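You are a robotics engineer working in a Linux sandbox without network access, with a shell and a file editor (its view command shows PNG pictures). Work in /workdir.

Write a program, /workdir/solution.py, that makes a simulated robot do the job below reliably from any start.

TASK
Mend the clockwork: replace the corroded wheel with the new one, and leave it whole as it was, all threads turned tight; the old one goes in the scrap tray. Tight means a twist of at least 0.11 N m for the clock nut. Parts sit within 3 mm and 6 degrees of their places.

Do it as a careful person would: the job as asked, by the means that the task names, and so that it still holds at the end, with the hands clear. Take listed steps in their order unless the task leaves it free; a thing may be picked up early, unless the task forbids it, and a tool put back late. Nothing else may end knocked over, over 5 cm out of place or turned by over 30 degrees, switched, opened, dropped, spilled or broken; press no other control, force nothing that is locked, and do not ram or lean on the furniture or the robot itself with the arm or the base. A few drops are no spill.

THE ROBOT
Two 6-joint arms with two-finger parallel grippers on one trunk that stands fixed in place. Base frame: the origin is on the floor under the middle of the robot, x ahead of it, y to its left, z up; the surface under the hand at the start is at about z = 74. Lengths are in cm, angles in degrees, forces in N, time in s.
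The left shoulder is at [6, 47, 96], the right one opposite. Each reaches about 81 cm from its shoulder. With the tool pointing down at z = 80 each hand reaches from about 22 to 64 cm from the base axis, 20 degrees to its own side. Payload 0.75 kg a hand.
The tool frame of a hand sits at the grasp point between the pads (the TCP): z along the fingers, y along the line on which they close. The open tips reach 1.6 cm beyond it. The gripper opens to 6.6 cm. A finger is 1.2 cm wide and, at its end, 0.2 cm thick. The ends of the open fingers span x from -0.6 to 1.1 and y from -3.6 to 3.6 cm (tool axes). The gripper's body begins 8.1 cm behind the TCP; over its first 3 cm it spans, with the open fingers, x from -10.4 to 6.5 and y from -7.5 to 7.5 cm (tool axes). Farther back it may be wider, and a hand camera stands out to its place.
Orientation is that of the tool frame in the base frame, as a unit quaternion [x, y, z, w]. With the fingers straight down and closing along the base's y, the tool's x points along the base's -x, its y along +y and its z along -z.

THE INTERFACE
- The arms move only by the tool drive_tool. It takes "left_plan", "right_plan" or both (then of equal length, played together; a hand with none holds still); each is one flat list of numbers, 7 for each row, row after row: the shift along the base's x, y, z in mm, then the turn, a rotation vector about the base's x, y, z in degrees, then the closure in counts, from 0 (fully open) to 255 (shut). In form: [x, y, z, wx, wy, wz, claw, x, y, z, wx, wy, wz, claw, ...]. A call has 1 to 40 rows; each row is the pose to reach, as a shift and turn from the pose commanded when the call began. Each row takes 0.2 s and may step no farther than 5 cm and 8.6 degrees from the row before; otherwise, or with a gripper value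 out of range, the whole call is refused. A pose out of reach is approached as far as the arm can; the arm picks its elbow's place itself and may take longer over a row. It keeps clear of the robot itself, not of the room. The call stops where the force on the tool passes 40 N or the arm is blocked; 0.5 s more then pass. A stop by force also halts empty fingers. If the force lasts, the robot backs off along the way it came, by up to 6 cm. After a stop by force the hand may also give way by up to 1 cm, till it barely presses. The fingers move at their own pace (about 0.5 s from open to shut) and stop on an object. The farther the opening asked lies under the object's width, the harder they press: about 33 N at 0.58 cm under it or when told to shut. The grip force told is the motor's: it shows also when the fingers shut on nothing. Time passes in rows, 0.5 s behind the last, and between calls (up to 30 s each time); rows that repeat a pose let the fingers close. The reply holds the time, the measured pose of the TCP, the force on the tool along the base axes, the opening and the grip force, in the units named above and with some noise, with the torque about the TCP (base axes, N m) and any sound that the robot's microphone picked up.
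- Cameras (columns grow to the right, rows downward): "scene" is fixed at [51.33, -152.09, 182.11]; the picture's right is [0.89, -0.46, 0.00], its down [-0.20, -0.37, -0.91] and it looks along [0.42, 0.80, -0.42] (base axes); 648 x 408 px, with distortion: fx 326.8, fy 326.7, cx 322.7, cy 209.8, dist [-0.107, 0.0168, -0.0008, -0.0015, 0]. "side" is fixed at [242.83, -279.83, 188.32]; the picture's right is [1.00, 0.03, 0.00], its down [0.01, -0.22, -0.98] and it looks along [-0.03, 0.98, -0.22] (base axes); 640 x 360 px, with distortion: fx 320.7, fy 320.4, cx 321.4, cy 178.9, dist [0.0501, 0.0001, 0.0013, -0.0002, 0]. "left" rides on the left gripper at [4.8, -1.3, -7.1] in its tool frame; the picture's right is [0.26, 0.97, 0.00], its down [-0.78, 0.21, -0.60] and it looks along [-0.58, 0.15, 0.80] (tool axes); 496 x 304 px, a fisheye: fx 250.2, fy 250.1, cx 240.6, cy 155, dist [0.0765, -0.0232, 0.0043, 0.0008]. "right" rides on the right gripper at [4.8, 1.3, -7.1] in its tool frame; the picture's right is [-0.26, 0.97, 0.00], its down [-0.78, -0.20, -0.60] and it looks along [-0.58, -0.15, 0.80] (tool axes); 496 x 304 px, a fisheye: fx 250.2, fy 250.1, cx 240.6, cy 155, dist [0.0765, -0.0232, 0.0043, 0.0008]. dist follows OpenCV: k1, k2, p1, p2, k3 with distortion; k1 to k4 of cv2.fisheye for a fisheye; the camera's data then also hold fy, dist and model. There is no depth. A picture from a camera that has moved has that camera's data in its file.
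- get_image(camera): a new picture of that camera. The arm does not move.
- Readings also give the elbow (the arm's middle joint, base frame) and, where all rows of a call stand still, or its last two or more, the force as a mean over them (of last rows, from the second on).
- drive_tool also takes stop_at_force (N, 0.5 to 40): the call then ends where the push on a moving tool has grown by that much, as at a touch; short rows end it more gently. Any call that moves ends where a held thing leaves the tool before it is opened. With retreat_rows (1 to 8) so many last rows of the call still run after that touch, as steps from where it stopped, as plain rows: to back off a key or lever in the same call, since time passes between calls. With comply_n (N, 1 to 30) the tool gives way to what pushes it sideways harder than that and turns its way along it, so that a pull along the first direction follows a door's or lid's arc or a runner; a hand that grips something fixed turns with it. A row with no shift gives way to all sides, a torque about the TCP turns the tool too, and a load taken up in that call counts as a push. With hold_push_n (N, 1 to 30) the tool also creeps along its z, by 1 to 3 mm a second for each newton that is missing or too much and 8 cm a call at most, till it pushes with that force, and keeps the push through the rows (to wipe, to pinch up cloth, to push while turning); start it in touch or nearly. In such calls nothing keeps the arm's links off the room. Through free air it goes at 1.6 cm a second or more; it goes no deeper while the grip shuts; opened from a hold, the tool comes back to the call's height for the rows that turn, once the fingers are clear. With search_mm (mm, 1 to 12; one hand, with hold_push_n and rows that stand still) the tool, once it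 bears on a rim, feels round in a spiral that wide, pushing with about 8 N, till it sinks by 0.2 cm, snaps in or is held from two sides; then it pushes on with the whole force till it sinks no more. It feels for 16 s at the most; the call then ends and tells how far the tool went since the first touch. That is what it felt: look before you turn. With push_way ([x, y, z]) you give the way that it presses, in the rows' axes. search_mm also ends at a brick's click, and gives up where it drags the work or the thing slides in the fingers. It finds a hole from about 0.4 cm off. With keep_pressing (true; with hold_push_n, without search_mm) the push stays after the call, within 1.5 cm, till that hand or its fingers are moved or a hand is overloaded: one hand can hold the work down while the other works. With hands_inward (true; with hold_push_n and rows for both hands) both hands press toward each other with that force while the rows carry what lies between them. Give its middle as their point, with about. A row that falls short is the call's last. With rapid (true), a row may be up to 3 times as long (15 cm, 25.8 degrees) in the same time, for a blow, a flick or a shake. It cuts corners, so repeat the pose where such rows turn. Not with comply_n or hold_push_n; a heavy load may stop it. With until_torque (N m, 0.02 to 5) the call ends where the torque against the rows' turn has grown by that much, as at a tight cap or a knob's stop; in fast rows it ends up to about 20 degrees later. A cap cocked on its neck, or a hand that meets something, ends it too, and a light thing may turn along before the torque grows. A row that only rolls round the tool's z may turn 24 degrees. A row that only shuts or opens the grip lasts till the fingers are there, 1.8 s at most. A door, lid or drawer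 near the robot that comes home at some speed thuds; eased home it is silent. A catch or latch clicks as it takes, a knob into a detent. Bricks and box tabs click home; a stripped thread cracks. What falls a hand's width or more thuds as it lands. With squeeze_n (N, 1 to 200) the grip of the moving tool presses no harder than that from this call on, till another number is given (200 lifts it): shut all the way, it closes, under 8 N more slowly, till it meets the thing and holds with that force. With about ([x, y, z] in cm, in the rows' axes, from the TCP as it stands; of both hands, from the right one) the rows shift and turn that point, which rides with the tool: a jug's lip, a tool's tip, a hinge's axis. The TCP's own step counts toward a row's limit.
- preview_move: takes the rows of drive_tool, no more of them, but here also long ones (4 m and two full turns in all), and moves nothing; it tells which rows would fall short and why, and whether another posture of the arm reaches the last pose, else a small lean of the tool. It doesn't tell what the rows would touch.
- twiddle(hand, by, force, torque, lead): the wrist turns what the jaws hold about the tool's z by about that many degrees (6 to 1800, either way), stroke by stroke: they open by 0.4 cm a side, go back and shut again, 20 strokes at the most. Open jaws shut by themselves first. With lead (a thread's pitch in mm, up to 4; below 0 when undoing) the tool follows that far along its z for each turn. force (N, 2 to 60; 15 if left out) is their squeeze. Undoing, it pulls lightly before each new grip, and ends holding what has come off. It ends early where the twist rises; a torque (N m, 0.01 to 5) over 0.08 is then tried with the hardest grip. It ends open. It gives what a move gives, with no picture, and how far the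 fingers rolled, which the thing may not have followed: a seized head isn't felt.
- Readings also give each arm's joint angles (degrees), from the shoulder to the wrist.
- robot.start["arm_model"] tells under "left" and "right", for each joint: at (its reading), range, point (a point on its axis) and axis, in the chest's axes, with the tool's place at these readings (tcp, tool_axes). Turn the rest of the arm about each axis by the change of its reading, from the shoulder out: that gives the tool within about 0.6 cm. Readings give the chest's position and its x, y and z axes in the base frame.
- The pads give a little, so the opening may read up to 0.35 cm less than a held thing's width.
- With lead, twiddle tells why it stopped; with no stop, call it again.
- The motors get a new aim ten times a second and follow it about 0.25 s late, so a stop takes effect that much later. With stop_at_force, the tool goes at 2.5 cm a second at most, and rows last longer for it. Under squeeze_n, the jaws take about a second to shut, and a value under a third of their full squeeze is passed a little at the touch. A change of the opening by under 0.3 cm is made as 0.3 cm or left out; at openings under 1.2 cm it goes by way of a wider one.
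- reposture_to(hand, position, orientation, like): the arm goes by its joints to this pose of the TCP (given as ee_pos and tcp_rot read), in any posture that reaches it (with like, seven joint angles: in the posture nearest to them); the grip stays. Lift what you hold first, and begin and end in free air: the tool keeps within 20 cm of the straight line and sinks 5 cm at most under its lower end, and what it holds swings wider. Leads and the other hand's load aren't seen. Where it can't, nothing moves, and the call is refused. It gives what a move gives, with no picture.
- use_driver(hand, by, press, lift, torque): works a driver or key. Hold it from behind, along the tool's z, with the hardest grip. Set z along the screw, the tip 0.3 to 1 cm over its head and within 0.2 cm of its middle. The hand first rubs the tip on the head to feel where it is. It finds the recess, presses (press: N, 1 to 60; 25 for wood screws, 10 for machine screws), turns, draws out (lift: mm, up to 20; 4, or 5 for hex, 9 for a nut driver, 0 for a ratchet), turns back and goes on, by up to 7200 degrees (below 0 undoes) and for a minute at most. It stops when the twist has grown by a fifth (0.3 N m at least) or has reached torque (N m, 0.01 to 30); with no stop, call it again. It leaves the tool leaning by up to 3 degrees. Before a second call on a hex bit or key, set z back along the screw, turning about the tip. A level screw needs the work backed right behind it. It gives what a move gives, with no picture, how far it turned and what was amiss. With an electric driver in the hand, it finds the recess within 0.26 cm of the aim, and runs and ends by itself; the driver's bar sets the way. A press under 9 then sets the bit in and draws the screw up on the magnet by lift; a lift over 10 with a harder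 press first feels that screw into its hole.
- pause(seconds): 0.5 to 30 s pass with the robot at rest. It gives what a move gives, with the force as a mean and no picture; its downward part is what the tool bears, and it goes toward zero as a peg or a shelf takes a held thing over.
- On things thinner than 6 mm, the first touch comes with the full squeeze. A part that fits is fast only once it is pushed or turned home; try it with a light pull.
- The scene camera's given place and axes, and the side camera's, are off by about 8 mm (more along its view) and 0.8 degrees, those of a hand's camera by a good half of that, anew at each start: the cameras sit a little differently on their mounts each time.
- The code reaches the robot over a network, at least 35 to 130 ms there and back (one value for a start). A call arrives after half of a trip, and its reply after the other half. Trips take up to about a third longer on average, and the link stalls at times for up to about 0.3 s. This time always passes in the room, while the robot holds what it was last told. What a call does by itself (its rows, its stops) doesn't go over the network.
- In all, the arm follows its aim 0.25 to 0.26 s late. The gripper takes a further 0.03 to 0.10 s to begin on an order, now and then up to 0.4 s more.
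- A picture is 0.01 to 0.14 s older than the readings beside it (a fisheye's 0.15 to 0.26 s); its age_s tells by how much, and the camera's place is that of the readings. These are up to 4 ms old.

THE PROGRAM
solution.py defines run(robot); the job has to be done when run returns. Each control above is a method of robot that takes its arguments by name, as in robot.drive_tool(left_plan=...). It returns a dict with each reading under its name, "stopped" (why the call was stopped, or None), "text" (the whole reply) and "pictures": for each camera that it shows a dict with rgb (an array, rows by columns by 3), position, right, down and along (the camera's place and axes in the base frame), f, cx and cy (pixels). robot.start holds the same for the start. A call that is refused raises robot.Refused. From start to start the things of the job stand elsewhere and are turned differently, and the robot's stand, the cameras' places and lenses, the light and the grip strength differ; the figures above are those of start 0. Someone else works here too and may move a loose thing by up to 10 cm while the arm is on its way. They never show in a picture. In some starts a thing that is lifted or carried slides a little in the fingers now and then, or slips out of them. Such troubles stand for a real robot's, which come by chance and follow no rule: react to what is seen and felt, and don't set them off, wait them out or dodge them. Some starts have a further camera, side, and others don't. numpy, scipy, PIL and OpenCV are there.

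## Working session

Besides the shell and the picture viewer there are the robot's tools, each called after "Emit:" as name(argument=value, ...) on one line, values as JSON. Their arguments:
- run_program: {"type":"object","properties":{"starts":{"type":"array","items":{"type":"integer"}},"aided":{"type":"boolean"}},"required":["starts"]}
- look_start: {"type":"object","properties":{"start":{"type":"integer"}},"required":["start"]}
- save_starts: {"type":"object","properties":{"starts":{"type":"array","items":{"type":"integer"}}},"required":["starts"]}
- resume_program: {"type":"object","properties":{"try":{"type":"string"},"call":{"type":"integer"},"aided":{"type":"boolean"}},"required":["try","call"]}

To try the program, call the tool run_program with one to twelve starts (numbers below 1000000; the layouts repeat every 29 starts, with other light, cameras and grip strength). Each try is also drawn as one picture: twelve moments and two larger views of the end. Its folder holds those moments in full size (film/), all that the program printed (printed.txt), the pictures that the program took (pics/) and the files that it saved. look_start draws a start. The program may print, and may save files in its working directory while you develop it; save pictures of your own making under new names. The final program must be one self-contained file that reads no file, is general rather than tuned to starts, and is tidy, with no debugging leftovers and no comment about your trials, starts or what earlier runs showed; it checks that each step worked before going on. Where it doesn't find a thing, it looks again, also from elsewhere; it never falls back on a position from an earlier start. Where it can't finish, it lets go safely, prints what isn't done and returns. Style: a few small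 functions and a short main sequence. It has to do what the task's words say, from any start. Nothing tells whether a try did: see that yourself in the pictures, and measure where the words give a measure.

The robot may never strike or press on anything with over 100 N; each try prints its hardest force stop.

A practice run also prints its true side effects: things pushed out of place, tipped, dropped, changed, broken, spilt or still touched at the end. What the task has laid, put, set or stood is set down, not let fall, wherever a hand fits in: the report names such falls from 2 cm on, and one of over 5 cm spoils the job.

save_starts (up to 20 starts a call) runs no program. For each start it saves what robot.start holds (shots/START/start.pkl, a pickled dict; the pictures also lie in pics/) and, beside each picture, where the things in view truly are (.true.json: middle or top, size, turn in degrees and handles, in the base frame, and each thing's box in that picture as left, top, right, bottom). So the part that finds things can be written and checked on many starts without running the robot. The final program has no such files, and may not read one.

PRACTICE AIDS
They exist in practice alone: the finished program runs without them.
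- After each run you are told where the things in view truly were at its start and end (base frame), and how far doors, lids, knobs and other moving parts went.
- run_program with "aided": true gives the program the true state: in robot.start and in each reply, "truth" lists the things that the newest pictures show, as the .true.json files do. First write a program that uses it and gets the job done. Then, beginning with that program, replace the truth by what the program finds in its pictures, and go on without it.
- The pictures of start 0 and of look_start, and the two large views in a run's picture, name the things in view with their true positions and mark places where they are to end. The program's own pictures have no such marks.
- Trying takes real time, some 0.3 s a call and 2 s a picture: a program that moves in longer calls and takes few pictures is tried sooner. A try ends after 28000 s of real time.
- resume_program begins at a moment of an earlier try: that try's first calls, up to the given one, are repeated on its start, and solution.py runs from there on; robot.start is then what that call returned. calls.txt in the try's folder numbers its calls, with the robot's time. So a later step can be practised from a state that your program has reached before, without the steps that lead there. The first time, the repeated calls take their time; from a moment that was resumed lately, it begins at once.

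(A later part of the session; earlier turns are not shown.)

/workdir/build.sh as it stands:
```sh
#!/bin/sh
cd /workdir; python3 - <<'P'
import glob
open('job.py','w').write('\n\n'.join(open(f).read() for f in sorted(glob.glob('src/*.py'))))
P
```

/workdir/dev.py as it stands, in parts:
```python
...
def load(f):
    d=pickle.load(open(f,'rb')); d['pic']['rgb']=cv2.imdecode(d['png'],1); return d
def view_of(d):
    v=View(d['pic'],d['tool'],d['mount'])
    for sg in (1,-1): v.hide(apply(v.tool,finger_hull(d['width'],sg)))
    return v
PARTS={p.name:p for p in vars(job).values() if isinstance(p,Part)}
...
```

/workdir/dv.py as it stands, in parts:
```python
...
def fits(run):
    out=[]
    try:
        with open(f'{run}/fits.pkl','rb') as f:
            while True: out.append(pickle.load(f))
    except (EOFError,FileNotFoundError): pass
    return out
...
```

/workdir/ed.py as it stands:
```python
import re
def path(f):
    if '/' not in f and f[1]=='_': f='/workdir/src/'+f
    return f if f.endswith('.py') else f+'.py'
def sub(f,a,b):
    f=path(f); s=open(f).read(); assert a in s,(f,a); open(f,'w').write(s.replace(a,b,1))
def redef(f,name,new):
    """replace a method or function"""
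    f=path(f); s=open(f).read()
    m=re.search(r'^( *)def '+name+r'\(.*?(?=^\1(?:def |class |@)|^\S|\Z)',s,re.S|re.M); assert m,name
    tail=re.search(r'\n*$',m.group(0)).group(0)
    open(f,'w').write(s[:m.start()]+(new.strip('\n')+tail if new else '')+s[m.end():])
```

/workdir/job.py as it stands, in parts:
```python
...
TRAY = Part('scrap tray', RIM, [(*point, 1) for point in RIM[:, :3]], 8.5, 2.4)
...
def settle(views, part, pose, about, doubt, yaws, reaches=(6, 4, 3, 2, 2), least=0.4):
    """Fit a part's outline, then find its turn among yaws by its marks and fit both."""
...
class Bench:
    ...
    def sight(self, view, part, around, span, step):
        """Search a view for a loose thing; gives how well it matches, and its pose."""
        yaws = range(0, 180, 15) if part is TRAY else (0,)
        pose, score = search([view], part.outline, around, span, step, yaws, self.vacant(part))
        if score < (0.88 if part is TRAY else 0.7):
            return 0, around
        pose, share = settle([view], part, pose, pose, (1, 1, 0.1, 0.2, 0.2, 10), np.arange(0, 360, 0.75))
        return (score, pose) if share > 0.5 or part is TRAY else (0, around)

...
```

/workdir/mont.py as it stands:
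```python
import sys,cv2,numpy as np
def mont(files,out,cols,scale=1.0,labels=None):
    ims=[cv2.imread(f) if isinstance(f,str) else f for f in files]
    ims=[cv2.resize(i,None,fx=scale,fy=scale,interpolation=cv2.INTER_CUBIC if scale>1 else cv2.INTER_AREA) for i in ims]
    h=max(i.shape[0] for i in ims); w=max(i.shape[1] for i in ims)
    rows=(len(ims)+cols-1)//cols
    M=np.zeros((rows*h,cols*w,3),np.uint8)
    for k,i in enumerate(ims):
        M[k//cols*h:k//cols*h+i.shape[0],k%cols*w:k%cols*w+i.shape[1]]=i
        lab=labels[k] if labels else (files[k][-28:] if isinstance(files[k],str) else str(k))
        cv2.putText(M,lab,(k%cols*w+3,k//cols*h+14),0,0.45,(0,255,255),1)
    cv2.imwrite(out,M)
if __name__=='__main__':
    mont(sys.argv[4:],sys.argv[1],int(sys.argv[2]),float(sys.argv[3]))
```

View /workdir/v/m1.png

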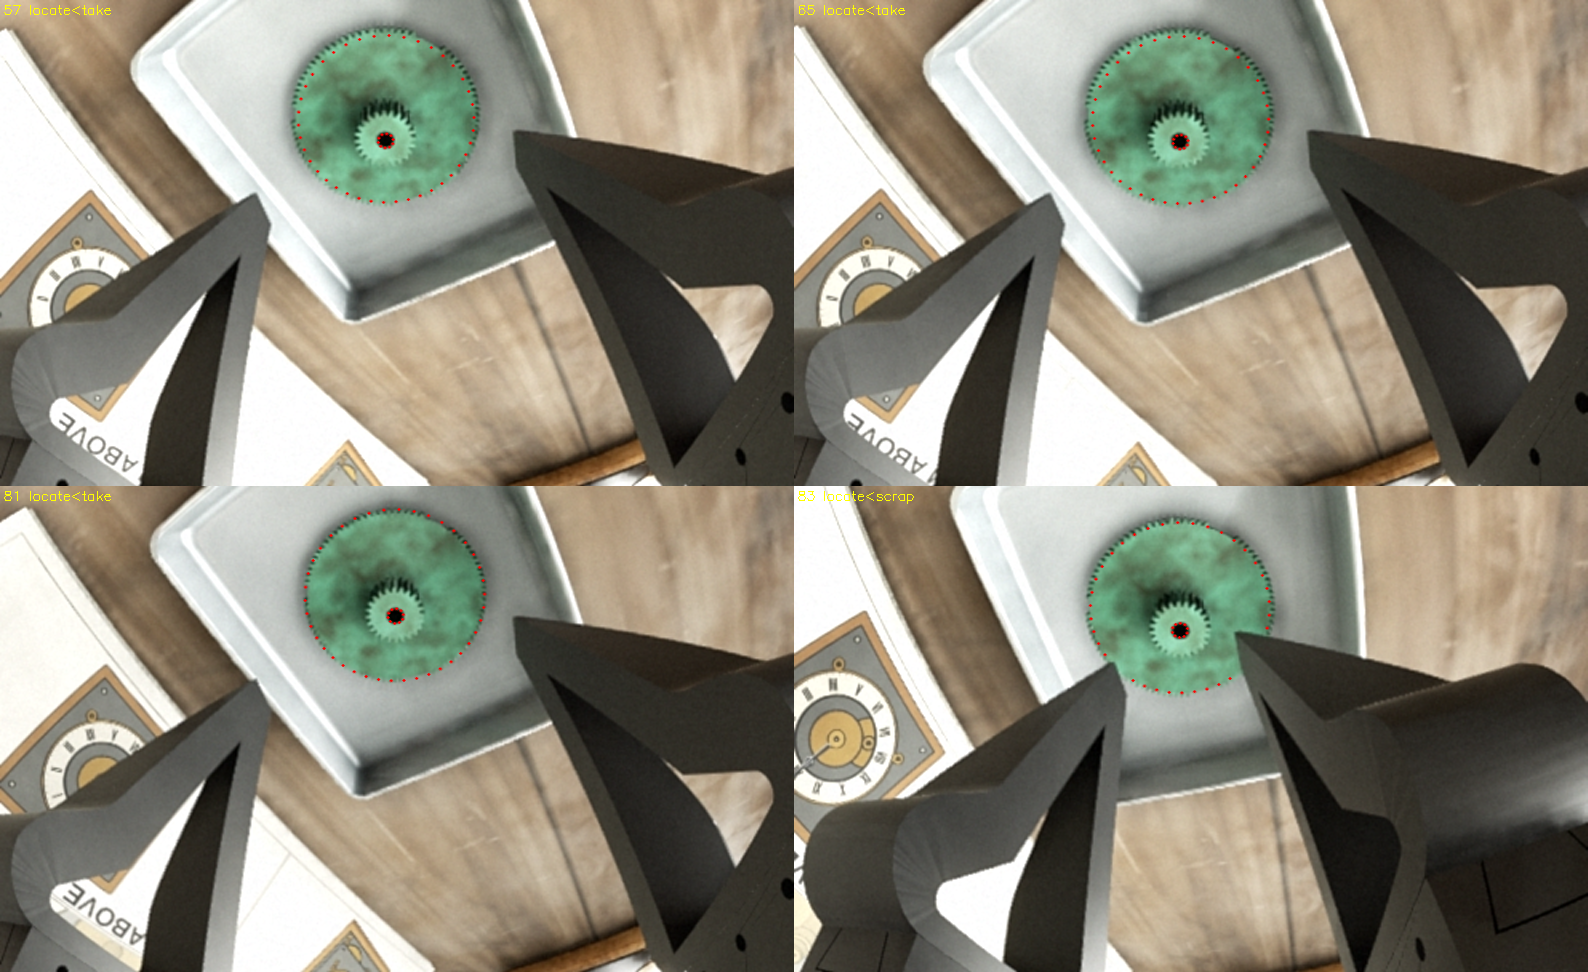

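```bash
cd /workdir; cat dev.py | head -150; cat src/a_geometry.py | sed -n 1,88p
```

```text
"""development harness: records pictures, fits, states"""
import re,sys,pickle,glob,time,copy,numpy as np,cv2
import job
from job import *
np.set_printoptions(suppress=True,linewidth=200,precision=2)
class Proxy:
    def __init__(s,robot): s.r=robot; s.start=robot.start; s.n=0; s.truth={}; s.Refused=robot.Refused; s.clock=robot.start['clock']; s.calls=0; s.trace=None; s.told={}; s.last=robot.start; s.note(robot.start)
    def note(s,rep):
        for t in rep.get('truth') or []:
            if 'centre' in t: s.truth[t['name']]=t
    def __getattr__(s,k):
        f=getattr(s.r,k)
        def g(**kw):
            if time.time()-T0>LIMIT[0]: raise RuntimeError('time')
            rep=f(**kw); s.calls+=1; s.clock=rep.get('clock',s.clock)
            pickle.dump((s.calls,k,kw,caller(1),{a:b for a,b in rep.items() if a not in ('pictures','truth','arm_model')},B[0] and [x.slack.copy() for x in B[0].arms]),open('trace.pkl','ab'))
            if k=='get_image': s.truth={}; s.note(rep)
            else:
                s.last=rep
                if s.trace is not None: s.trace.append(rep)
                x=[l for l in rep['text'].split('\n') if not l.startswith(('left_','right_','chest','head','clock','truth')) and 'joints allow' not in l and 'stops so far' not in l]
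                if x: print('   >>',k,' | '.join(x)[:500])
            return rep
        return g
T0=time.time(); LIMIT=[5000]; P=[None]; B=[None]; Arm.snapped=False; Arm.signs=np.ones(6)
def caller(n=2):
    f=sys._getframe(n); out=[]
    while f and len(out)<3:
        if f.f_code.co_filename.endswith('job.py'): out.append(f.f_code.co_name)
        f=f.f_back
    return '<'.join(out)
def tru(name):
    t=P[0].truth.get(name)
    return t and f"{t['centre']} yaw {t.get('yaw',0)+90:.0f} tilt {t.get('tilt')} z {t.get('foot_top_z')}"
def install():
    look,fit0,search0,servo0,pic0=Arm.look,job.fit,job.search,Arm.servo,Arm.picture
    def picture(a):
        p=pic0(a); n=P[0].n; P[0].n+=1; p['n']=n
        ok,png=cv2.imencode('.png',p['rgb'])
        d=dict(pic={k:v for k,v in p.items() if k!='rgb'},png=png,cam=a.name,tag=caller(),tool=a.pose(),mount=a.mount,width=a.read('gripper_width'),truth=P[0].truth,angles=a.angles(),reading=a.reading(),t=P[0].clock,
               clock=B[0].clock,dial=getattr(B[0],'dial',None),load=a.load and a.load.name,held=getattr(a,'held',None))
        pickle.dump(d,open(f'snap_{n:03d}.pkl','wb'))
        old=P[0].told
        for k,t in P[0].truth.items():
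            x=tru(k)
            if old.get(k)!=x and (k in PARTS or 'clock' in k): print(f'      truth {k} {x}'); old[k]=x
        return p
    def fit(sights,pose,about,*a,**k):
        T,sh=fit0(sights,pose,about,*a,**k); c=inv(pose)@about; n=sights[0][0].lens.get('n')
        print(f'  [{n}] fit {caller()} share {sh:.2f} at',T[:3,3],f'yaw {heading(T):.1f} tilt {np.degrees(np.arccos(min(1,abs(T[2,2])))):.1f} moved',twist(pose@c,T@c))
        pickle.dump((caller(),n,sights[0][1],pose,T,sights[0][0].hidden.astype(bool).tobytes() and np.packbits(sights[0][0].hidden)),open('fits.pkl','ab'))
        return T,sh
    def search(view,outline,pose,*a,**k):
        T,sc=search0(view,outline,pose,*a,**k)
        print(f"  [{view[0].lens.get('n')}] search {caller()} score {sc:.2f} at",T[:3,3],f'yaw {heading(T):.0f}'); return T,sc
    def servo(a,goal,*r,**k):
        n=P[0].calls; ok=servo0(a,goal,*r,**k); pt=shift(*k.get('point',r[2] if len(r)>2 else (0,0,0)))
        print(f'    servo {caller()} {P[0].calls-n} calls ok {ok} err',twist(a.pose()@pt,goal@pt)); return ok
    slide0,grip0,roll0=Arm.slide,Arm.grip,Arm.roll
    def slide(a,goal,*r,**k):
        n=P[0].calls; P[0].trace=tr=[]; left=slide0(a,goal,*r,**k); P[0].trace=None; pt=shift(*k.get('point',r[0] if r else (0,0,0)))
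        print(f'    slide {caller()} {P[0].calls-n} calls left {left:.2f} err',twist(a.pose()@pt,goal@pt),'z/F',' '.join(f"{x[a.name+'_ee_pos'][2]-tr[0][a.name+'_ee_pos'][2]:.2f}/{x[a.name+'_ft_force'][2]:.0f}" for x in tr)); return left
    def grip(a,w,*r,**k):
        o=grip0(a,w,*r,**k)
        if w==0: print(f'    grip {caller()} {o} {a.read("grip_force")} N at',a.pose()[:3,3],'F',a.read('ft_force'))
        return o
    def roll(a,angle,*r,**k):
        o=roll0(a,angle,*r,**k); print(f'    roll {angle:.0f} -> q6 {a.angles()[5]} at',a.pose()[:3,3],'F',a.read('ft_force'),'T',a.read('wrist_torque'),a.read('gripper_width')); return o
    see0=Bench.see_clock
    def see_clock(b,a):
        v=see0(b,a)
        if a.load: print('  GAP',a.load.name,twist(np.eye(4),inv(b.seat(a,a.load))@a.pose()@a.held),'HELD',twist(DOWN,inv(a.held)))
        return v
    Bench.see_clock=see_clock
    hunt0,hh0=Bench.hunt,Mender.locate
    def hunt(b,views,part,*a):
        t=time.time()
        with contextlib.redirect_stdout(None): sc,sh,p=hunt0(b,views,part,*a)
        pickle.dump((P[0].n-3,part,a,b.clock,set(b.fitted),dict(b.table.places)),open('hunts.pkl','ab'))
        print(f'  [{P[0].n-3}] HUNT',label(sh),f'{sc:.2f}',p[:3,3],f'yaw {heading(p):.0f} tilt {tilt(p):.0f} ({time.time()-t:.0f}s) truth',tru(part.name)); return sc,sh,p
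    def hh(b,a,part,*r):
        h=hh0(b,a,part,*r); print('  HOLD',a.name,label(part),f'hits {h.hits} cost {h.cost:.1f} turned {h.turned} usual {h.usual} tilt {tilt(h.tool@DOWN):.0f}'); return h
    Bench.hunt,Mender.locate=hunt,hh
    Arm.picture,job.fit,job.search,Arm.servo,Arm.slide,Arm.grip,Arm.roll=picture,fit,search,servo,slide,grip,roll
def save(b,name):
    a=b.arms[0]; 
    for x in b.arms: x.robot=None
    reps=[x.reply for x in b.arms]
    for x in b.arms: x.reply={k:v for k,v in x.reply.items() if k!='pictures'}
    key=f"{P[0].last['clock']}_{P[0].last['left_ee_pos']}_{P[0].last['right_ee_pos']}".replace(' ','')
    pickle.dump((name,key,b),open(f'state_{name}.pkl','wb'))
    for x in b.arms: x.robot=P[0]
    print(f'=== STATE {name} t={P[0].last["clock"]} calls {P[0].calls}')
def begin(robot):
    install(); P[0]=p=Proxy(robot)
    if 'arm_model' in robot.start and robot.start['clock']==0:
        B[0]=Mender(p); return B[0],None
    s=robot.start; key=f"{s['clock']}_{s['left_ee_pos']}_{s['right_ee_pos']}".replace(' ','')
    for f in sorted(glob.glob('/workdir/runs/*/state_*.pkl'))[::-1]:
        try: name,k,b=pickle.load(open(f,'rb'))
        except Exception: continue
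        nums=lambda t:np.array(re.findall(r'-?[0-9.]+',t),float)
        if abs(nums(k)-nums(key)).max()<0.9:
            print('resumed',f)
            for x in b.arms: x.robot=p; x.reply=s
            B[0]=b; return b,name
    raise RuntimeError('no state '+key)
def load(f):
    d=pickle.load(open(f,'rb')); d['pic']['rgb']=cv2.imdecode(d['png'],1); return d
def view_of(d):
    v=View(d['pic'],d['tool'],d['mount'])
    for sg in (1,-1): v.hide(apply(v.tool,finger_hull(d['width'],sg)))
    return v
PARTS={p.name:p for p in vars(job).values() if isinstance(p,Part)}
def label(p): return p.name+(f'#{TOPPLED[p.upright].index(p)}' if p.upright else '')
def part_named(n): return TOPPLED[PARTS[n.split('#')[0]]][int(n[-1])] if '#' in n else PARTS[n]
Part.__reduce__=lambda s:(part_named,(label(s),))

import contextlib,traceback
def staged(robot,stages=None,until=None,first=None):
    """runs the stages from the resumed one on, logging to log.txt"""
    global T0; T0=t0=time.time(); stages=stages or [(f.__name__,f) for f in STEPS.values()]+[('withdraw',Mender.withdraw)]
    fetch0,recover0=Mender.fetch,Mender.recover
    def fetch(b,a,part,*r):
        if not a.load and 'recover' not in [f.name for f in traceback.extract_stack()]: b.fell=None; save(b,stages[b.stage][0]+'_'+part.name.replace(' ','_'))
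        return fetch0(b,a,part,*r)
    def recover(b,part,last):
        b.fell=(part,last); b.losses=getattr(b,'losses',0)+1; save(b,f'lost{b.losses}_'+part.name.replace(' ','_')); b.fell=None; LOST.append(part.name)
        return recover0(b,part,last)
    Mender.fetch,Mender.recover=fetch,recover; LOST=[]
    with open('log.txt','w',buffering=1) as f, contextlib.redirect_stdout(f):
        b,name=begin(robot); done=name; err=''; b.stage=getattr(b,'stage',0)
        try:
            if first: first(b)
            while b.stage<len(stages):
                n,fn=stages[b.stage]
                def step(b):
                    fell,b.fell=getattr(b,'fell',None),None
                    if fell: raise Lost(*fell)
                    fn(b)
                b.attempt(step); b.stage+=1; save(b,n); done=n
                if n==until: break
        except Exception as e:
            traceback.print_exc(file=f); err=repr(e)
            try:
                a=b.busy or b.worker; a.picture(); a.load=None; a.move(a.reachable(raised(a.pose()))); a.picture()
            except Exception: pass
    print('done',done,err,'lost',LOST,'calls',P[0].calls,'pics',P[0].n,'real',round(time.time()-t0))
Part.__repr__=label
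"""Mends the clockwork: strips the clock's front, swaps the corroded wheel and builds it all up again.

Poses are 4 x 4 matrices in cm and degrees. The clock's frame lies on the table under its middle, with x
toward twelve o'clock; a part's frame lies at its foot, with x toward twelve as well.
"""
from collections import namedtuple
from contextlib import suppress
from copy import copy
from dataclasses import dataclass, replace
from itertools import product

import cv2
import numpy as np
from numpy.linalg import inv, norm
from scipy.ndimage import binary_opening, distance_transform_edt, gaussian_filter1d, map_coordinates
from scipy.optimize import least_squares
from scipy.spatial.transform import Rotation

TABLE = 74.0        # height of the table
CARRY = 95.0        # height of the TCP at which any part clears the clock
TIPS = 1.6          # how far the fingertips reach beyond the TCP
PADS = 0.27         # where the middle of the pads lies along the tool's x


class Trouble(Exception):
    """A step did not work."""


class Lost(Trouble):
    """A part has left the fingers, or is not where it lay."""

    def __init__(self, part, pose):
        super().__init__(f'the {part.name} is lost')
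        self.part, self.pose = part, pose


# ---------------------------------------------------------------- geometry

def frame(rotation, position):
    pose = np.eye(4)
    pose[:3, :3], pose[:3, 3] = rotation, position
    return pose


def shift(x=0.0, y=0.0, z=0.0):
    return frame(np.eye(3), (x, y, z))


def turn(x=0.0, y=0.0, z=0.0):
    return frame(cv2.Rodrigues(np.radians([x, y, z]))[0], 0)


def apply(pose, points):
    return np.asarray(points, float) @ pose[:3, :3].T + pose[:3, 3]


def twist(start, end):
    """The shift and the rotation vector, in base axes, that lead from one pose to another."""
    rotation = Rotation.from_matrix(end[:3, :3] @ start[:3, :3].T)
    return np.r_[end[:3, 3] - start[:3, 3], rotation.as_rotvec(degrees=True)]


def bearing(vector):
    return np.degrees(np.arctan2(vector[1], vector[0]))


def heading(pose):
    return bearing(pose[:, 0])


def tilt(pose):
    return np.degrees(np.arccos(np.clip(pose[2, 2], -1, 1)))


def wrap(angle):
    return (angle + 180) % 360 - 180


def polar(radius, angle, z=0.0):
    return np.array([radius * np.cos(np.radians(angle)), radius * np.sin(np.radians(angle)), z])


def flat(position, yaw=0.0):
    """A pose that stands level on the table."""
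    return shift(position[0], position[1], TABLE) @ turn(z=yaw)


DOWN = turn(y=180)  # the tool pointing down, its camera looking ahead along x
```

```bash
cd /workdir; cat src/d_arm.py; ls runs | tail -40; df -h /workdir | tail -1
```

```text
# ---------------------------------------------------------------- moving

JOINTS = [0, 1, 3, 4, 5, 6]                             # the real joints among the seven readings
PLAY = np.array([0.31, 0.8, 0.38, 0.1, 0.1, 0.32])      # how far each joint trails its command, degrees
SPAN = 59.5                                             # usable distance from shoulder to wrist
WRIST = 20.0                                            # from the wrist to the TCP
ROLL = 165.0                                            # usable roll to either side
CUBE = np.mgrid[-1:1:15j, -1:1:15j, -1:1:15j].reshape(3, -1).T


def within_reach(far, high):
    """Whether the wrist gets so far from the shoulder and so high over it."""
    return np.hypot(far, high) - 0.25 * np.minimum(high, 0) <= SPAN


class Arm:
    """One arm, with its measured joint offsets and camera mount, and the play in its joints."""

    def __init__(self, robot, name):
        self.robot, self.name, self.reply = robot, name, robot.start
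        self.side = 1 if name == 'left' else -1
        model, chest = robot.start['arm_model'][name], np.array(robot.start['chest position'])
        self.rest, self.pivots, self.axes = (np.array(model[key], float)[JOINTS] for key in ('at', 'point', 'axis'))
        self.signs = np.array([-self.side, 1, 1, -self.side, 1, -self.side])    # to count both arms' joints alike
        self.rest, self.pivots, self.axes = self.rest * self.signs, self.pivots + chest, self.axes * self.signs[:, None]
        self.shoulder = self.pivots[1]
        self.tool = frame(Rotation.from_matrix(np.transpose(model['tool_axes'])).as_matrix(), model['tcp'] + chest)
        right, along = (0.256 * self.side, 0.9667, 0), (-0.577, 0.1525 * self.side, 0.8024)
        axes = Rotation.from_matrix(np.transpose([right, np.cross(along, right), along]))
        self.mount = frame(axes.as_matrix(), (4.75, -1.3 * self.side, -7.1))
        self.offsets, self.slack = np.zeros(6), np.zeros(6)
        self.aim, self.claw = DOWN, 0           # the commanded orientation and closure
        self.load, self.held = None, None       # the part in the fingers, and its pose in the tool's frame
        self.snapped = False                    # whether a snap was heard since the last grip

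    def read(self, key):
        return self.reply[f'{self.name}_{key}']

    def angles(self):
        return np.array(self.read('joint angles'), float)[JOINTS] * self.signs

    def reading(self):
        return frame(Rotation.from_quat(self.read('tcp_rot')).as_matrix(), self.read('ee_pos'))

    def kinematics(self, angles, point=(0, 0, 0)):
        """The tool's pose at these angles, and how a point of the tool moves for a degree of each joint."""
        pose, pivots, axes = np.eye(4), [], []
        for pivot, axis, angle in zip(self.pivots, self.axes, angles - self.rest):
            pivots.append(apply(pose, pivot))
            axes.append(pose[:3, :3] @ axis)
            pose = pose @ shift(*pivot) @ turn(*axis * angle) @ shift(*-pivot)
        pose = pose @ self.tool
        return pose, np.hstack([np.radians(np.cross(axes, apply(pose, point) - pivots)), axes]).T

    def solve(self, goal, angles):
        weights = np.array([1, 1, 1, 0.2, 0.2, 0.2])
        for _ in range(30):
            pose, slopes = self.kinematics(angles)
            system = np.vstack([slopes * weights[:, None], 0.003 * np.eye(6)])
            step = np.linalg.lstsq(system, np.r_[twist(pose, goal) * weights, np.zeros(6)], rcond=None)[0]
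            angles = angles + step / max(1, abs(step).max() / 15)
            if abs(step).max() < 0.005:
                break
        return angles

    def corrected(self, angles, reading, offsets):
        return self.kinematics(angles + offsets)[0] @ inv(self.kinematics(angles)[0]) @ reading

    def pose(self):
        return self.corrected(self.angles(), self.reading(), self.offsets)

    def command(self, angles):
        """The commanded pose under which the arm, sagging, comes to these angles."""
        return self.kinematics(angles - (0, 0.5 + 1.3 * np.sin(np.radians(angles[1] + 11)), 0.25, 0, 0, 0))[0]

    def outward(self, position):
        """The direction from the shoulder to a place."""
        return bearing(np.subtract(position[:2], self.shoulder[:2]))

    def lean(self, positions):
        """How far an upright tool has to lean to reach these places."""
        far = norm(positions[..., :2] - self.shoulder[:2], axis=-1)[..., None]
        high = positions[..., 2:] - self.shoulder[2]
        leans = np.radians(np.arange(0, 45, 0.25))
        return 0.25 * (~within_reach(far - WRIST * np.sin(leans), high + WRIST * np.cos(leans))).sum(-1)

    def grasp(self, part, pitch=0.0):
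        """The tool's pose in a part's frame."""
        tips = shift(z=part.tips) @ turn(y=-pitch) @ shift(x=PADS, z=TIPS) @ DOWN
        if part is DIAL:    # by its ring, next to six o'clock
            return turn(z=7.5 * self.side) @ shift(x=-6.42) @ turn(z=-90 * self.side) @ tips
        return tips

    def reaches(self, goal):
        wrist = apply(goal, (0, 0, -WRIST)) - self.shoulder
        return within_reach(norm(wrist[:2]), wrist[2])

    def strained(self, goal):
        """Whether a pose is out of reach, or has the wrist nearly straight."""
        wrist = apply(goal, (0, 0, -WRIST)) - self.shoulder
        forearm = turn(z=bearing(wrist)) @ turn(y=100 - 1.3 * norm(wrist[:2]))
        return not self.reaches(goal) or (inv(forearm) @ goal)[2, 2] > -0.2

    def pitch(self, part, pose, least=0):
        """How far the tool has to lean forward to lift a part from this pose."""
        return next((k for k in range(least, 45) if self.reaches(shift(z=2) @ pose @ self.grasp(part, k))), 45)

    def reachable(self, goal, point=(0, 0, 0)):
        """The goal, leaning about a point of the tool as far as the arm's length asks."""
        pivot = apply(goal, point)
        axis = polar(0.25, self.outward(pivot) - 90)
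        for _ in range(160):
            if self.reaches(goal):
                break
            goal = shift(*pivot) @ turn(*axis) @ shift(*-pivot) @ goal
        return goal

    def drive(self, rows, **options):
        """Play rows of shift (cm) and turn; tells whether they ran to their end."""
        before = self.angles()
        plan = [float(value) for row in rows for value in (*10 * np.array(row[:3]), *row[3:], self.claw)]
        self.reply = self.robot.drive_tool(**{f'{self.name}_plan': plan}, **options)
        self.aim = turn(*rows[-1][3:]) @ self.aim
        self.snapped |= 'heard: snap' in self.reply['text']
        if self.reply['stopped']:
            self.aim = self.reading()
        elif 'out of reach' in self.reply['text']:
            self.aim = self.command(self.angles())
        went = self.angles() - before
        self.slack = np.where(abs(went) > 0.25, np.sign(went) * PLAY, self.slack)
        if self.load and self.read('gripper_width') < self.load.width - 0.6:
            part, self.load = self.load, None
            raise Lost(part, self.pose() @ self.held)
        return not self.reply['stopped']

    def course(self, goal):
        """The joints' readings, and how far they have to turn to bring the tool to a pose."""
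        start = self.solve(self.reading(), self.angles())
        true = start + self.offsets
        seed = true + np.eye(6)[5] * -wrap(heading(goal) - heading(self.pose()))
        end = self.solve(self.kinematics(true)[0] @ inv(self.pose()) @ self.reachable(goal), seed) - self.offsets
        end[5] = np.clip(wrap(end[5]), -ROLL, ROLL)
        return start, np.where(abs(end - start) > (0.05, 0.1, 0.1, 0.2, 0.1, 0.15), end - start, 0)

    def move(self, goal):
        """Go straight to a pose, leading each joint by its play."""
        start, way = self.course(goal)
        lead = np.where(way != 0, np.sign(way) * PLAY, self.slack)
        first, last = self.kinematics(start)[0], self.kinematics(start + way)[0]
        turned = max(norm(self.kinematics(start + part * way)[1][3:] @ way) for part in (0, 0.5, 1))
        count = int(max(norm(twist(first, last)[:3]) / 3.5, turned / 7)) + 1
        path = [self.command(start + self.slack)]
        for part in np.linspace(0, 1, count + 1):
            bow = (first + part * (last - first) - self.kinematics(start + part * way)[0])[:3, 3]
            path.append(shift(*bow) @ self.command(start + lead + part * way))
        path.append(path[-1])
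        for begin in range(0, count + 2, 24):
            if not self.drive([twist(path[begin], pose) for pose in path[begin + 1:begin + 25]]):
                return False
        went = self.solve(self.reading(), self.angles()) - start
        self.slack = np.where(abs(went) > 0.08, np.sign(went) * PLAY, np.clip(lead + way - went, -PLAY, PLAY))
        self.aim = turn(*0.4 * twist(self.aim, self.command(start + went + self.slack))[3:]) @ self.aim
        return True

    def nudge(self, error, point, rolling):
        """One small step: the shift that, through the joints' play, best takes out the error at a point."""
        before, error = self.angles(), np.r_[np.clip(error[:3], -1.2, 1.2), np.clip(error[3:], -5, 5)]
        joints = inv(self.kinematics(before + self.slack)[1])[:, :3]
        slopes = self.kinematics(before + self.offsets, point)[1]
        weights, best = np.array([1, 1, 0.4, 0.02, 0.02, 0.01]), error[:3]
        for spread in (1, 0.25, 0.06):
            shifts = best + spread * CUBE
            leads = self.slack + shifts @ joints.T
            ways = leads - np.clip(leads, -PLAY, PLAY)
            if rolling:
                ways[:, 5] = ways[:, 0] - error[5]
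            costs = (((ways @ slopes.T - error) * weights) ** 2).sum(1) + 0.002 * ((shifts - error[:3]) ** 2).sum(1)
            best, lead, way = (values[costs.argmin()] for values in (shifts, leads, ways))
        roll = way[5] + np.sign(way[5]) * PLAY[5] - lead[5] if rolling and abs(way[5]) > 0.08 else 0
        lead[5] += roll
        self.drive([np.r_[best, roll * self.aim[:3, 2]]])
        went = self.angles() - before
        self.slack = np.where(abs(went) > 0.05, np.sign(went) * PLAY, np.clip(lead, -PLAY, PLAY))

    def error(self, goal, point=(0, 0, 0)):
        return twist(self.pose() @ shift(*point), goal @ shift(*point))

    def servo(self, goal, near=0.1, level=0.25, point=(0, 0, 0), turned=None):
        """Close in on a pose till a point of the tool is near it and level with it, and turned like it."""
        goal = self.reachable(goal, point)
        for attempt in range(12):
            error = self.error(goal, point)
            error[2] *= abs(error[2]) > level
            askew = norm(error[3:]) > (1.8 if attempt < 5 else 4)
            if norm(error[:2]) < near and not error[2] and abs(error[5]) < (turned or 9) and not askew:
                return
            if askew and attempt < 8 or norm(error[:3]) > 1.5:
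                self.move(goal)
            else:
                self.nudge(error, point, bool(turned))
            if self.reply['stopped']:
                return

    def slide(self, goal, point=(0, 0, 0), force=7.0, guided=0.0):
        """Go straight up or down to a goal, unless held back with this force; gives the way that is left.

        The tool steers for the goal, but over the last `guided` cm it lets the work guide it.
        """
        goal = self.reachable(goal, point)
        way = self.error(goal, point)[2]
        sense = np.sign(way)
        for count in range(int(abs(way) / 0.1) + 8):
            error = self.error(goal, point)
            if sense * error[2] < 0.06 or count and -sense * self.read('ft_force')[2] > force:
                break
            step, free = np.array([0, 0, sense * min(0.25, abs(error[2])), 0, 0, 0]), abs(error[2]) > guided
            if free or not count:
                self.nudge(step + free * error * (1, 1, 0, 0, 0, 1), point, True)
            else:
                read, true = (self.kinematics(self.angles() + offsets)[1] for offsets in (0, self.offsets))
                self.drive([read @ np.linalg.solve(true, step)])
        return sense * self.error(goal, point)[2]

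    def feel(self):
        """Feel round on a rim till the load sinks in."""
        self.drive([np.zeros(6)] * 2, hold_push_n=2, search_mm=4, push_way=[0, 0, -1])

    def roll(self, angle, rise=0.0, centre=0.0, **options):
        """Turn clockwise, as seen from above, about a point on the tool's x."""
        count, lever = int(abs(angle) / (8 if centre else 20)) + 1, centre * self.aim[:3, 0]
        rows = [np.r_[0, 0, rise, angle * self.aim[:3, 2]] * min(1, k / count) for k in range(1, count + 2)]
        self.drive([row + np.r_[lever - apply(turn(*row[3:]), lever), 0, 0, 0] for row in rows], **options)

    def grip(self, width, rows=3):
        self.claw = round(np.interp(width, (0, 1, 1.9, 3.5, 5, 6.6), (255, 220, 180, 120, 60, 0)))
        self.drive([np.zeros(6)] * rows)
        return self.read('gripper_width')

    def picture(self):
        return self.robot.get_image(camera=self.name)['pictures'][self.name]

    def look(self):
        view = View(self.picture(), self.pose(), self.mount)
        for sign in (1, -1):
            view.hide(apply(view.tool, finger_hull(self.read('gripper_width'), sign)))
        if self.load:
            self.see_load(view)
        return view

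    def reach(self, goal):
        self.slide(goal)
        self.servo(goal, near=0.25, level=1)

    def grab(self, part, pose, turned=0):
        """Shut the fingers on a part at this pose, with the grip turned by so much; tells whether they hold it."""
        held = inv(self.pose()) @ pose @ turn(z=turned)
        if abs(self.grip(0) - part.width) > 0.4:
            return False
        held = shift(y=-(held @ self.grasp(part))[1, 3]) @ held
        self.load, self.held, self.snapped = part, held if part.marks is None else held @ turn(z=-turned), False
        return True

    def ease(self):
        self.nudge(np.array([0, 0, 0.1, 0, 0, 0]), (0, 0, 0), False)

    def let_go(self):
        """Ease the push, open the fingers a little and draw them clear."""
        part, self.load = self.load, None
        self.ease()
        self.grip(max(self.read('gripper_width'), part.width if part else 0) + 1.5)
        self.move(self.pose() @ shift(z=-3))

    def see_load(self, view):
        """Measure how the part sits in the fingers, then leave it out of the view."""
        part, pose = self.load, view.tool @ self.held
        pads = view.tool @ shift(x=PADS, z=1)
        if part is DIAL:
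            pose, share = settle([view], part, pose, pads, (0.5, 0.2, 0.4, 5, 3, 4), np.arange(-12, 12, 0.5),
                                 (16, 12, 8, 5, 3, 2), 0.15)
        else:
            pose, _ = search([view], part.outline, pose, 0.72, 0.08,
                             allowed=lambda places: abs(apply(inv(view.tool), places)[:, 1]) < 0.12)
            pose, share = settle([view], part, pose, pads, (0.4, 0.06, 0.2, 1, 3, 3), np.arange(-30, 30, 0.5))
        if share > 0.5:
            self.held = inv(view.tool) @ pose
        radii, heights = (4.85, 8.1) if part is DIAL else (0, part.radius), (0, min(part.height, 1.5))
        for angle in range(0, 360, 15):
            sector = [polar(radius, angle + step, z) for radius in radii for step in (0, 15) for z in heights]
            view.hide(apply(view.tool @ self.held, sector))

    def measure_mount(self, least):
        """Find how the camera sits from the fingers at three openings, if so much of their edges shows."""
        sights = []
        for width in (1.5, 3.5, 6.6):
            edges = finger_edges(self.grip(width, 4), self.side)
            sights.append((View(self.picture(), DOWN, self.mount), edges))
        guesses = [search([sights[-1][0]], edges, shift(z=z) @ DOWN, 1.2, 0.1)[0] for z in np.arange(-1, 1.1, 0.4)]
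        fits = [fit(sights, guess, DOWN @ self.mount, (1, 1, 1, 1.5, 1.5, 1.5), (10, 7, 5, 3, 2, 2))
                for guess in guesses]
        tool, share = max(fits, key=lambda result: result[1])
        if share > least:
            self.mount = inv(tool) @ DOWN @ self.mount
        return share > least
060_start89
060_start90
060_start91
060_start92
060_start93
060_start94
060_start95
060_start96
061_start100
061_start101
061_start102
061_start103
061_start104
061_start105
061_start106
061_start107
061_start108
061_start97
061_start98
061_start99
062_start102
063_start102
064_start102
065_start109
065_start110
065_start111
065_start112
065_start113
065_start114
065_start115
065_start116
065_start120
065_start131
065_start135
065_start137
066_start110
067_start105
067_start110
067_start120
068_start110
/dev/vda        252G  6.6G   75G   9% /
```

```bash
cd /workdir; cat > t23.py <<'E'
from dv import *
import collections
res=collections.defaultdict(list)
for run in sorted(glob.glob('/workdir/runs/0[56]*')):
    if int(run.split('/')[-1][:3])<56: continue
    seen=set()
    for f in fits(run):
        if f[0]!='settle<sight<locate' or f[1] in seen: continue
        seen.add(f[1])
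        part=next((p for p in PARTS.values() if p.outline.shape==f[2].shape and np.allclose(p.outline,f[2],atol=0.03)),None)
        if part is None: continue
        try: d=load(f'{run}/snap_{f[1]:03d}.pkl')
        except FileNotFoundError: continue
        v=view_of(d); row=[]
        for dz in 0.1,0.2,0.3:
            p,s=settle([v],part,f[3],f[3],(1,1,dz,0.2,0.2,10),np.arange(0,360,0.75) if part.marks is None else np.arange(-20,20,0.75))
            row+=[s,p[2,3]]
        res[part.name].append((run[-12:],f[1],d['cam'],f[3][2,3],*row))
for k,r in res.items():
    a=np.array([x[3:] for x in r]); print(k,len(r))
    print('  z0,share,z ...  p5',np.percentile(a,5,axis=0),'\n   med',np.median(a,0),'\n   p95',np.percentile(a,95,axis=0))
    for x in sorted(r,key=lambda x:x[4])[:7]: print('    ',x[:3],np.array(x[3:]))
E
time python3 t23.py
```

```text
dial ring 35
  z0,share,z ...  p5 [73.91  0.87 73.91  0.87 73.9   0.87 73.9 ] 
   med [74.    0.99 74.02  0.99 74.02  0.99 74.02] 
   p95 [74.11  0.99 74.12  0.99 74.12  0.99 74.12]
     ('067_start120', 65, 'left') [73.91  0.74 73.89  0.74 73.89  0.74 73.89]
     ('067_start120', 32, 'left') [74.    0.82 73.91  0.82 73.91  0.82 73.91]
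     ('/060_start92', 31, 'left') [74.    0.89 74.01  0.89 74.01  0.89 74.01]
     ('/060_start92', 52, 'left') [74.01  0.91 73.97  0.91 73.97  0.91 73.97]
     ('/060_start96', 60, 'right') [75.25  0.92 75.04  0.93 75.04  0.93 75.04]
     ('/060_start87', 34, 'right') [74.    0.93 74.    0.93 74.    0.93 74.  ]
     ('/060_start87', 53, 'right') [74.    0.95 74.    0.95 74.    0.95 74.  ]
hour wheel 37
  z0,share,z ...  p5 [73.92  0.89 73.95  0.91 73.94  0.9  73.95] 
   med [74.05  1.   74.07  0.98 74.06  0.98 74.07] 
   p95 [74.46  1.   74.45  1.   74.46  1.   74.46]
     ('068_start110', 14, 'left') [74.    0.75 73.98  0.92 73.85  0.81 73.79]
     ('068_start110', 6, 'left') [75.89  0.8  75.89  0.88 75.82  0.84 75.8 ]
     ('/060_start92', 33, 'left') [74.01  0.91 73.99  0.91 73.99  0.91 73.99]
     ('/060_start92', 47, 'left') [73.99  0.91 73.99  0.91 73.98  0.91 73.98]
     ('/060_start96', 35, 'right') [74.12  0.91 74.16  0.91 74.17  0.91 74.18]
     ('067_start105', 45, 'right') [73.94  0.92 73.95  0.92 73.95  0.92 73.95]
     ('068_start110', 13, 'left') [75.66  0.92 75.65  0.96 75.6   0.96 75.59]
hour hand 34
  z0,share,z ...  p5 [73.91  0.8  73.85  0.81 73.81  0.81 73.77] 
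   med [74.    0.95 73.98  0.95 73.98  0.96 73.98] 
   p95 [74.05  0.99 74.06  0.99 74.1   0.99 74.11]
     ('/058_start78', 86, 'right') [74.    0.78 73.95  0.81 73.84  0.8  73.77]
     ('067_start105', 55, 'right') [74.02  0.78 74.01  0.8  74.    0.8  73.99]
     ('067_start105', 29, 'right') [74.    0.81 74.02  0.81 74.04  0.81 74.05]
     ('/060_start87', 58, 'right') [74.03  0.83 74.02  0.85 74.    0.83 74.  ]
     ('/056_start78', 77, 'right') [74.04  0.85 73.96  0.89 73.86  0.89 73.82]
     ('/060_start87', 31, 'right') [74.    0.85 74.03  0.85 74.05  0.83 74.06]
     ('/058_start78', 72, 'right') [74.04  0.89 73.96  0.93 73.86  0.94 73.8 ]
minute hand 54
  z0,share,z ...  p5 [73.93  0.76 73.87  0.78 73.8   0.77 73.76] 
   med [74.    0.95 73.96  0.95 73.92  0.95 73.91] 
   p95 [74.    1.   74.08  1.   74.22  1.   74.38]
     ('/059_start78', 24, 'right') [74.    0.   74.04  0.   74.14  0.   74.22]
     ('/058_start78', 114, 'right') [74.94  0.67 75.02  0.65 75.14  0.65 75.21]
     ('/058_start78', 142, 'right') [74.    0.74 74.01  0.74 74.08  0.73 74.2 ]
     ('/058_start78', 121, 'right') [74.    0.77 74.01  0.82 74.16  0.88 74.48]
     ('/058_start78', 226, 'right') [74.    0.79 73.99  0.79 73.97  0.8  73.93]
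     ('/058_start78', 149, 'right') [74.    0.83 74.02  0.82 74.04  0.83 74.05]
     ('/059_start78', 25, 'right') [74.    0.83 73.96  0.85 73.87  0.85 73.8 ]
clock nut 33
  z0,share,z ...  p5 [73.99  0.81 73.96  0.79 73.92  0.78 73.9 ] 
   med [74.    0.97 74.01  0.97 74.02  0.97 74.03] 
   p95 [74.03  1.   74.06  1.   74.1   1.   74.15]
     ('/060_start87', 27, 'right') [74.    0.71 74.02  0.71 74.08  0.71 74.13]
     ('/060_start87', 73, 'right') [74.02  0.76 74.07  0.76 74.14  0.76 74.18]
     ('067_start110', 25, 'left') [74.    0.84 74.02  0.82 74.05  0.79 74.07]
     ('067_start105', 25, 'right') [74.    0.87 73.99  0.87 73.97  0.87 73.96]
     ('067_start105', 68, 'right') [73.99  0.87 73.97  0.87 73.96  0.87 73.95]
     ('/060_start91', 25, 'left') [74.    0.89 74.03  0.89 74.05  0.89 74.07]
     ('/060_start91', 72, 'left') [74.03  0.89 74.05  0.89 74.07  0.89 74.08]
corroded wheel 52
  z0,share,z ...  p5 [74.    0.24 74.05  0.73 74.09  0.84 74.1 ] 
   med [74.18  0.82 74.28  0.88 74.48  0.88 74.51] 
   p95 [74.92  0.9  74.83  0.92 74.8   0.92 74.79]
     ('068_start110', 49, 'right') [74.    0.22 74.05  0.72 74.6   0.88 74.7 ]
     ('068_start110', 41, 'right') [74.    0.24 74.06  0.68 74.54  0.86 74.69]
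     ('068_start110', 65, 'right') [74.    0.24 74.06  0.72 74.58  0.86 74.67]
     ('068_start110', 73, 'right') [74.    0.24 74.06  0.86 74.61  0.88 74.66]
     ('068_start110', 101, 'right') [74.    0.24 74.06  0.84 74.61  0.86 74.67]
     ('068_start110', 117, 'right') [74.    0.24 74.05  0.78 74.61  0.88 74.71]
     ('068_start110', 109, 'right') [74.    0.26 74.06  0.74 74.57  0.84 74.66]
new wheel 23
  z0,share,z ...  p5 [73.99  0.78 73.92  0.84 73.89  0.84 73.87] 
   med [74.    0.96 74.07  0.96 74.08  0.96 74.09] 
   p95 [74.02  1.   74.19  1.   74.24  1.   74.25]
     ('/060_start87', 41, 'left') [74.02  0.64 74.24  1.   74.44  0.98 74.46]
     ('067_start120', 50, 'right') [74.    0.78 73.87  0.8  73.84  0.8  73.83]
     ('/060_start96', 40, 'left') [74.    0.8  74.12  0.9  74.21  0.88 74.22]
     ('067_start120', 52, 'left') [74.    0.8  74.09  0.88 74.21  0.86 74.23]
     ('/060_start93', 38, 'left') [74.02  0.84 74.05  0.84 74.07  0.84 74.09]
     ('/060_start96', 42, 'right') [74.    0.88 73.91  0.88 73.88  0.88 73.85]
     ('067_start110', 42, 'left') [74.02  0.92 74.09  0.98 74.13  0.98 74.14]
real	0m18.661s
user	0m15.976s
sys	0m0.485s
```

```bash
cd /workdir; python3 - <<'E'
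from ed import *
sub('f_bench',"""        pose, share = settle([view], part, pose, pose, (1, 1, 0.1, 0.2, 0.2, 10), np.arange(0, 360, 0.75))
""","""        doubt = 1, 1, 0.01 if part is TRAY else 0.1 * min(part.radius, 3), 0.2, 0.2, 10
        pose, share = settle([view], part, pose, pose, doubt, np.arange(0, 360, 0.75))
""")
E
./build.sh; awk 'length>120' job.py | wc -l; diff job.py old/solution_065.py; grep -n "STATE" runs/068_start110/log.txt | head -8
```

```text
0
10d9
< from itertools import product
284,289d282
<     def without(self, points):
<         view = copy(self)
<         view.hidden = self.hidden.copy()
<         view.hide(points)
<         return view
< 
824,825c817
< # Where each hand looks over its half of the table, in a first round and in a second.
< LOOKOUTS = ((45, 33), (28, 14), (28, 35)), ((40, 14), (36, 26), (38, 48))
---
> LOOKOUTS = ((45, 33), (28, 14), (28, 35))   # where each hand looks over its half of the table
861c853
<         tops = TABLE + np.select([side < 9.6, side < 11.5], [6.5, 2])
---
>         tops = TABLE + np.select([side < 9.6, side < 11.5], [6.5, 2.5])
1006c998
<         if score < (0.88 if part is TRAY else 0.7):
---
>         if score < 0.7:
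1008,1010c1000,1001
<         doubt = 1, 1, 0.01 if part is TRAY else 0.1 * min(part.radius, 3), 0.2, 0.2, 10
<         pose, share = settle([view], part, pose, pose, doubt, np.arange(0, 360, 0.75))
<         return (score, pose) if share > 0.5 or part is TRAY else (0, around)
---
>         pose, share = settle([view], part, pose, pose, (1, 1, 0.1, 0.2, 0.2, 10), np.arange(0, 360, 0.75))
>         return (score, pose) if share > 0.5 else (0, around)
1024,1030d1014
<     def sightlines(self, views, shape, height):
<         """The ways to see a shape at this height: as it shows or gilded, without what the clock's plate hides."""
<         if height < TABLE + 4:
<             views = [view.without(apply(self.clock, PLATE[:, :3])) for view in views]
<         gilded = [view.gilded() for view in views]
<         return [gilded] if shape.on_side else [views, gilded] if shape in (NEW_WHEEL, HOUR_WHEEL) else [views]
< 
1033,1034c1017,1019
<         wide, vacant = shape.radius > 2, self.vacant(shape)
<         yaws = range(0, 180 if shape.blade else 360, 20) if shape.on_side else (0,)
---
>         wide, vacant, yaws = shape.radius > 2, self.vacant(shape), (0,)
>         if shape.on_side:
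>             views, yaws = [view.gilded() for view in views], range(0, 180 if shape.blade else 360, 20)
1037,1038c1022,1023
<         guesses = [(seen, *search(seen, sketch, shift(*around) @ shift(z=z) @ lean, span, step, yaws, vacant))
<                    for z in levels for seen in self.sightlines(views, shape, around[2] + z) for lean in leans]
---
>         guesses = [search(views, sketch, shift(*around) @ shift(z=z) @ lean, span, step, yaws, vacant)
>                    for z in levels for lean in leans]
1040,1041c1025,1026
<         for seen, guess, _ in sorted(guesses, key=lambda found: -found[2])[:24 if wide else 8]:
<             pose, share = settle(seen, shape, guess, guess, (1, 1, 1, 10, 10, 10), range(360),
---
>         for guess, _ in sorted(guesses, key=lambda found: -found[1])[:8]:
>             pose, share = settle(views, shape, guess, guess, (1, 1, 1, 10, 10, 10), range(360),
1043c1028
<             yield share * search(seen, outline, pose, 0, 0.15, allowed=vacant)[1], shape, pose
---
>             yield share * search(views, outline, pose, 0, 0.15, allowed=vacant)[1], shape, pose
1052,1054c1037,1039
<         scores = dict.fromkeys(parts, 0)
<         for lookouts in LOOKOUTS:
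<             for arm, place in product((self.worker, self.helper), lookouts):
---
>         scores = dict.fromkeys(parts, 0.78)
>         for arm in self.worker, self.helper:
>             for place in LOOKOUTS:
1063,1065c1048,1050
<             if all(scores.values()):
<                 return
<         raise Trouble(f'the {min(scores, key=scores.get).name} was not found')
---
>         for part in parts:
>             if scores[part] == 0.78:
>                 raise Trouble(f'the {part.name} was not found')
1314,1315c1299
<                 left = arm.slide(shift(z=-0.3) @ goal, foot, part.touch, part.entry + 0.3)
<                 if left < 0.75 or part in (DIAL, NUT):      # these two have no rim to feel round on
---
>                 if arm.slide(shift(z=-0.3) @ goal, foot, part.touch, part.entry + 0.3) < 0.75 or part is DIAL:
1320,1321c1304
<             gaps = apply(inv(self.seat(arm, part)) @ arm.pose() @ arm.held, rim) - rim
<             if gaps[:, 2].max() < 0.45 and norm(gaps.mean(0)[:2]) < 0.45:
---
>             if apply(inv(self.seat(arm, part)) @ arm.pose() @ arm.held, rim)[:, 2].max() < 0.45:
1:=== STATE lost1_hour_wheel t=717.3 calls 5
13:=== STATE strip_hour_wheel t=767.3 calls 32
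25:=== STATE lost2_hour_wheel t=835.7 calls 83
30:=== STATE strip_hour_wheel t=886.9 calls 110
55:=== STATE strip t=977.2 calls 185
85:=== STATE lost3_corroded_wheel t=1103.0 calls 296
104:=== STATE lost4_corroded_wheel t=1192.9 calls 361
111:=== STATE lost5_corroded_wheel t=1256.2 calls 398
```

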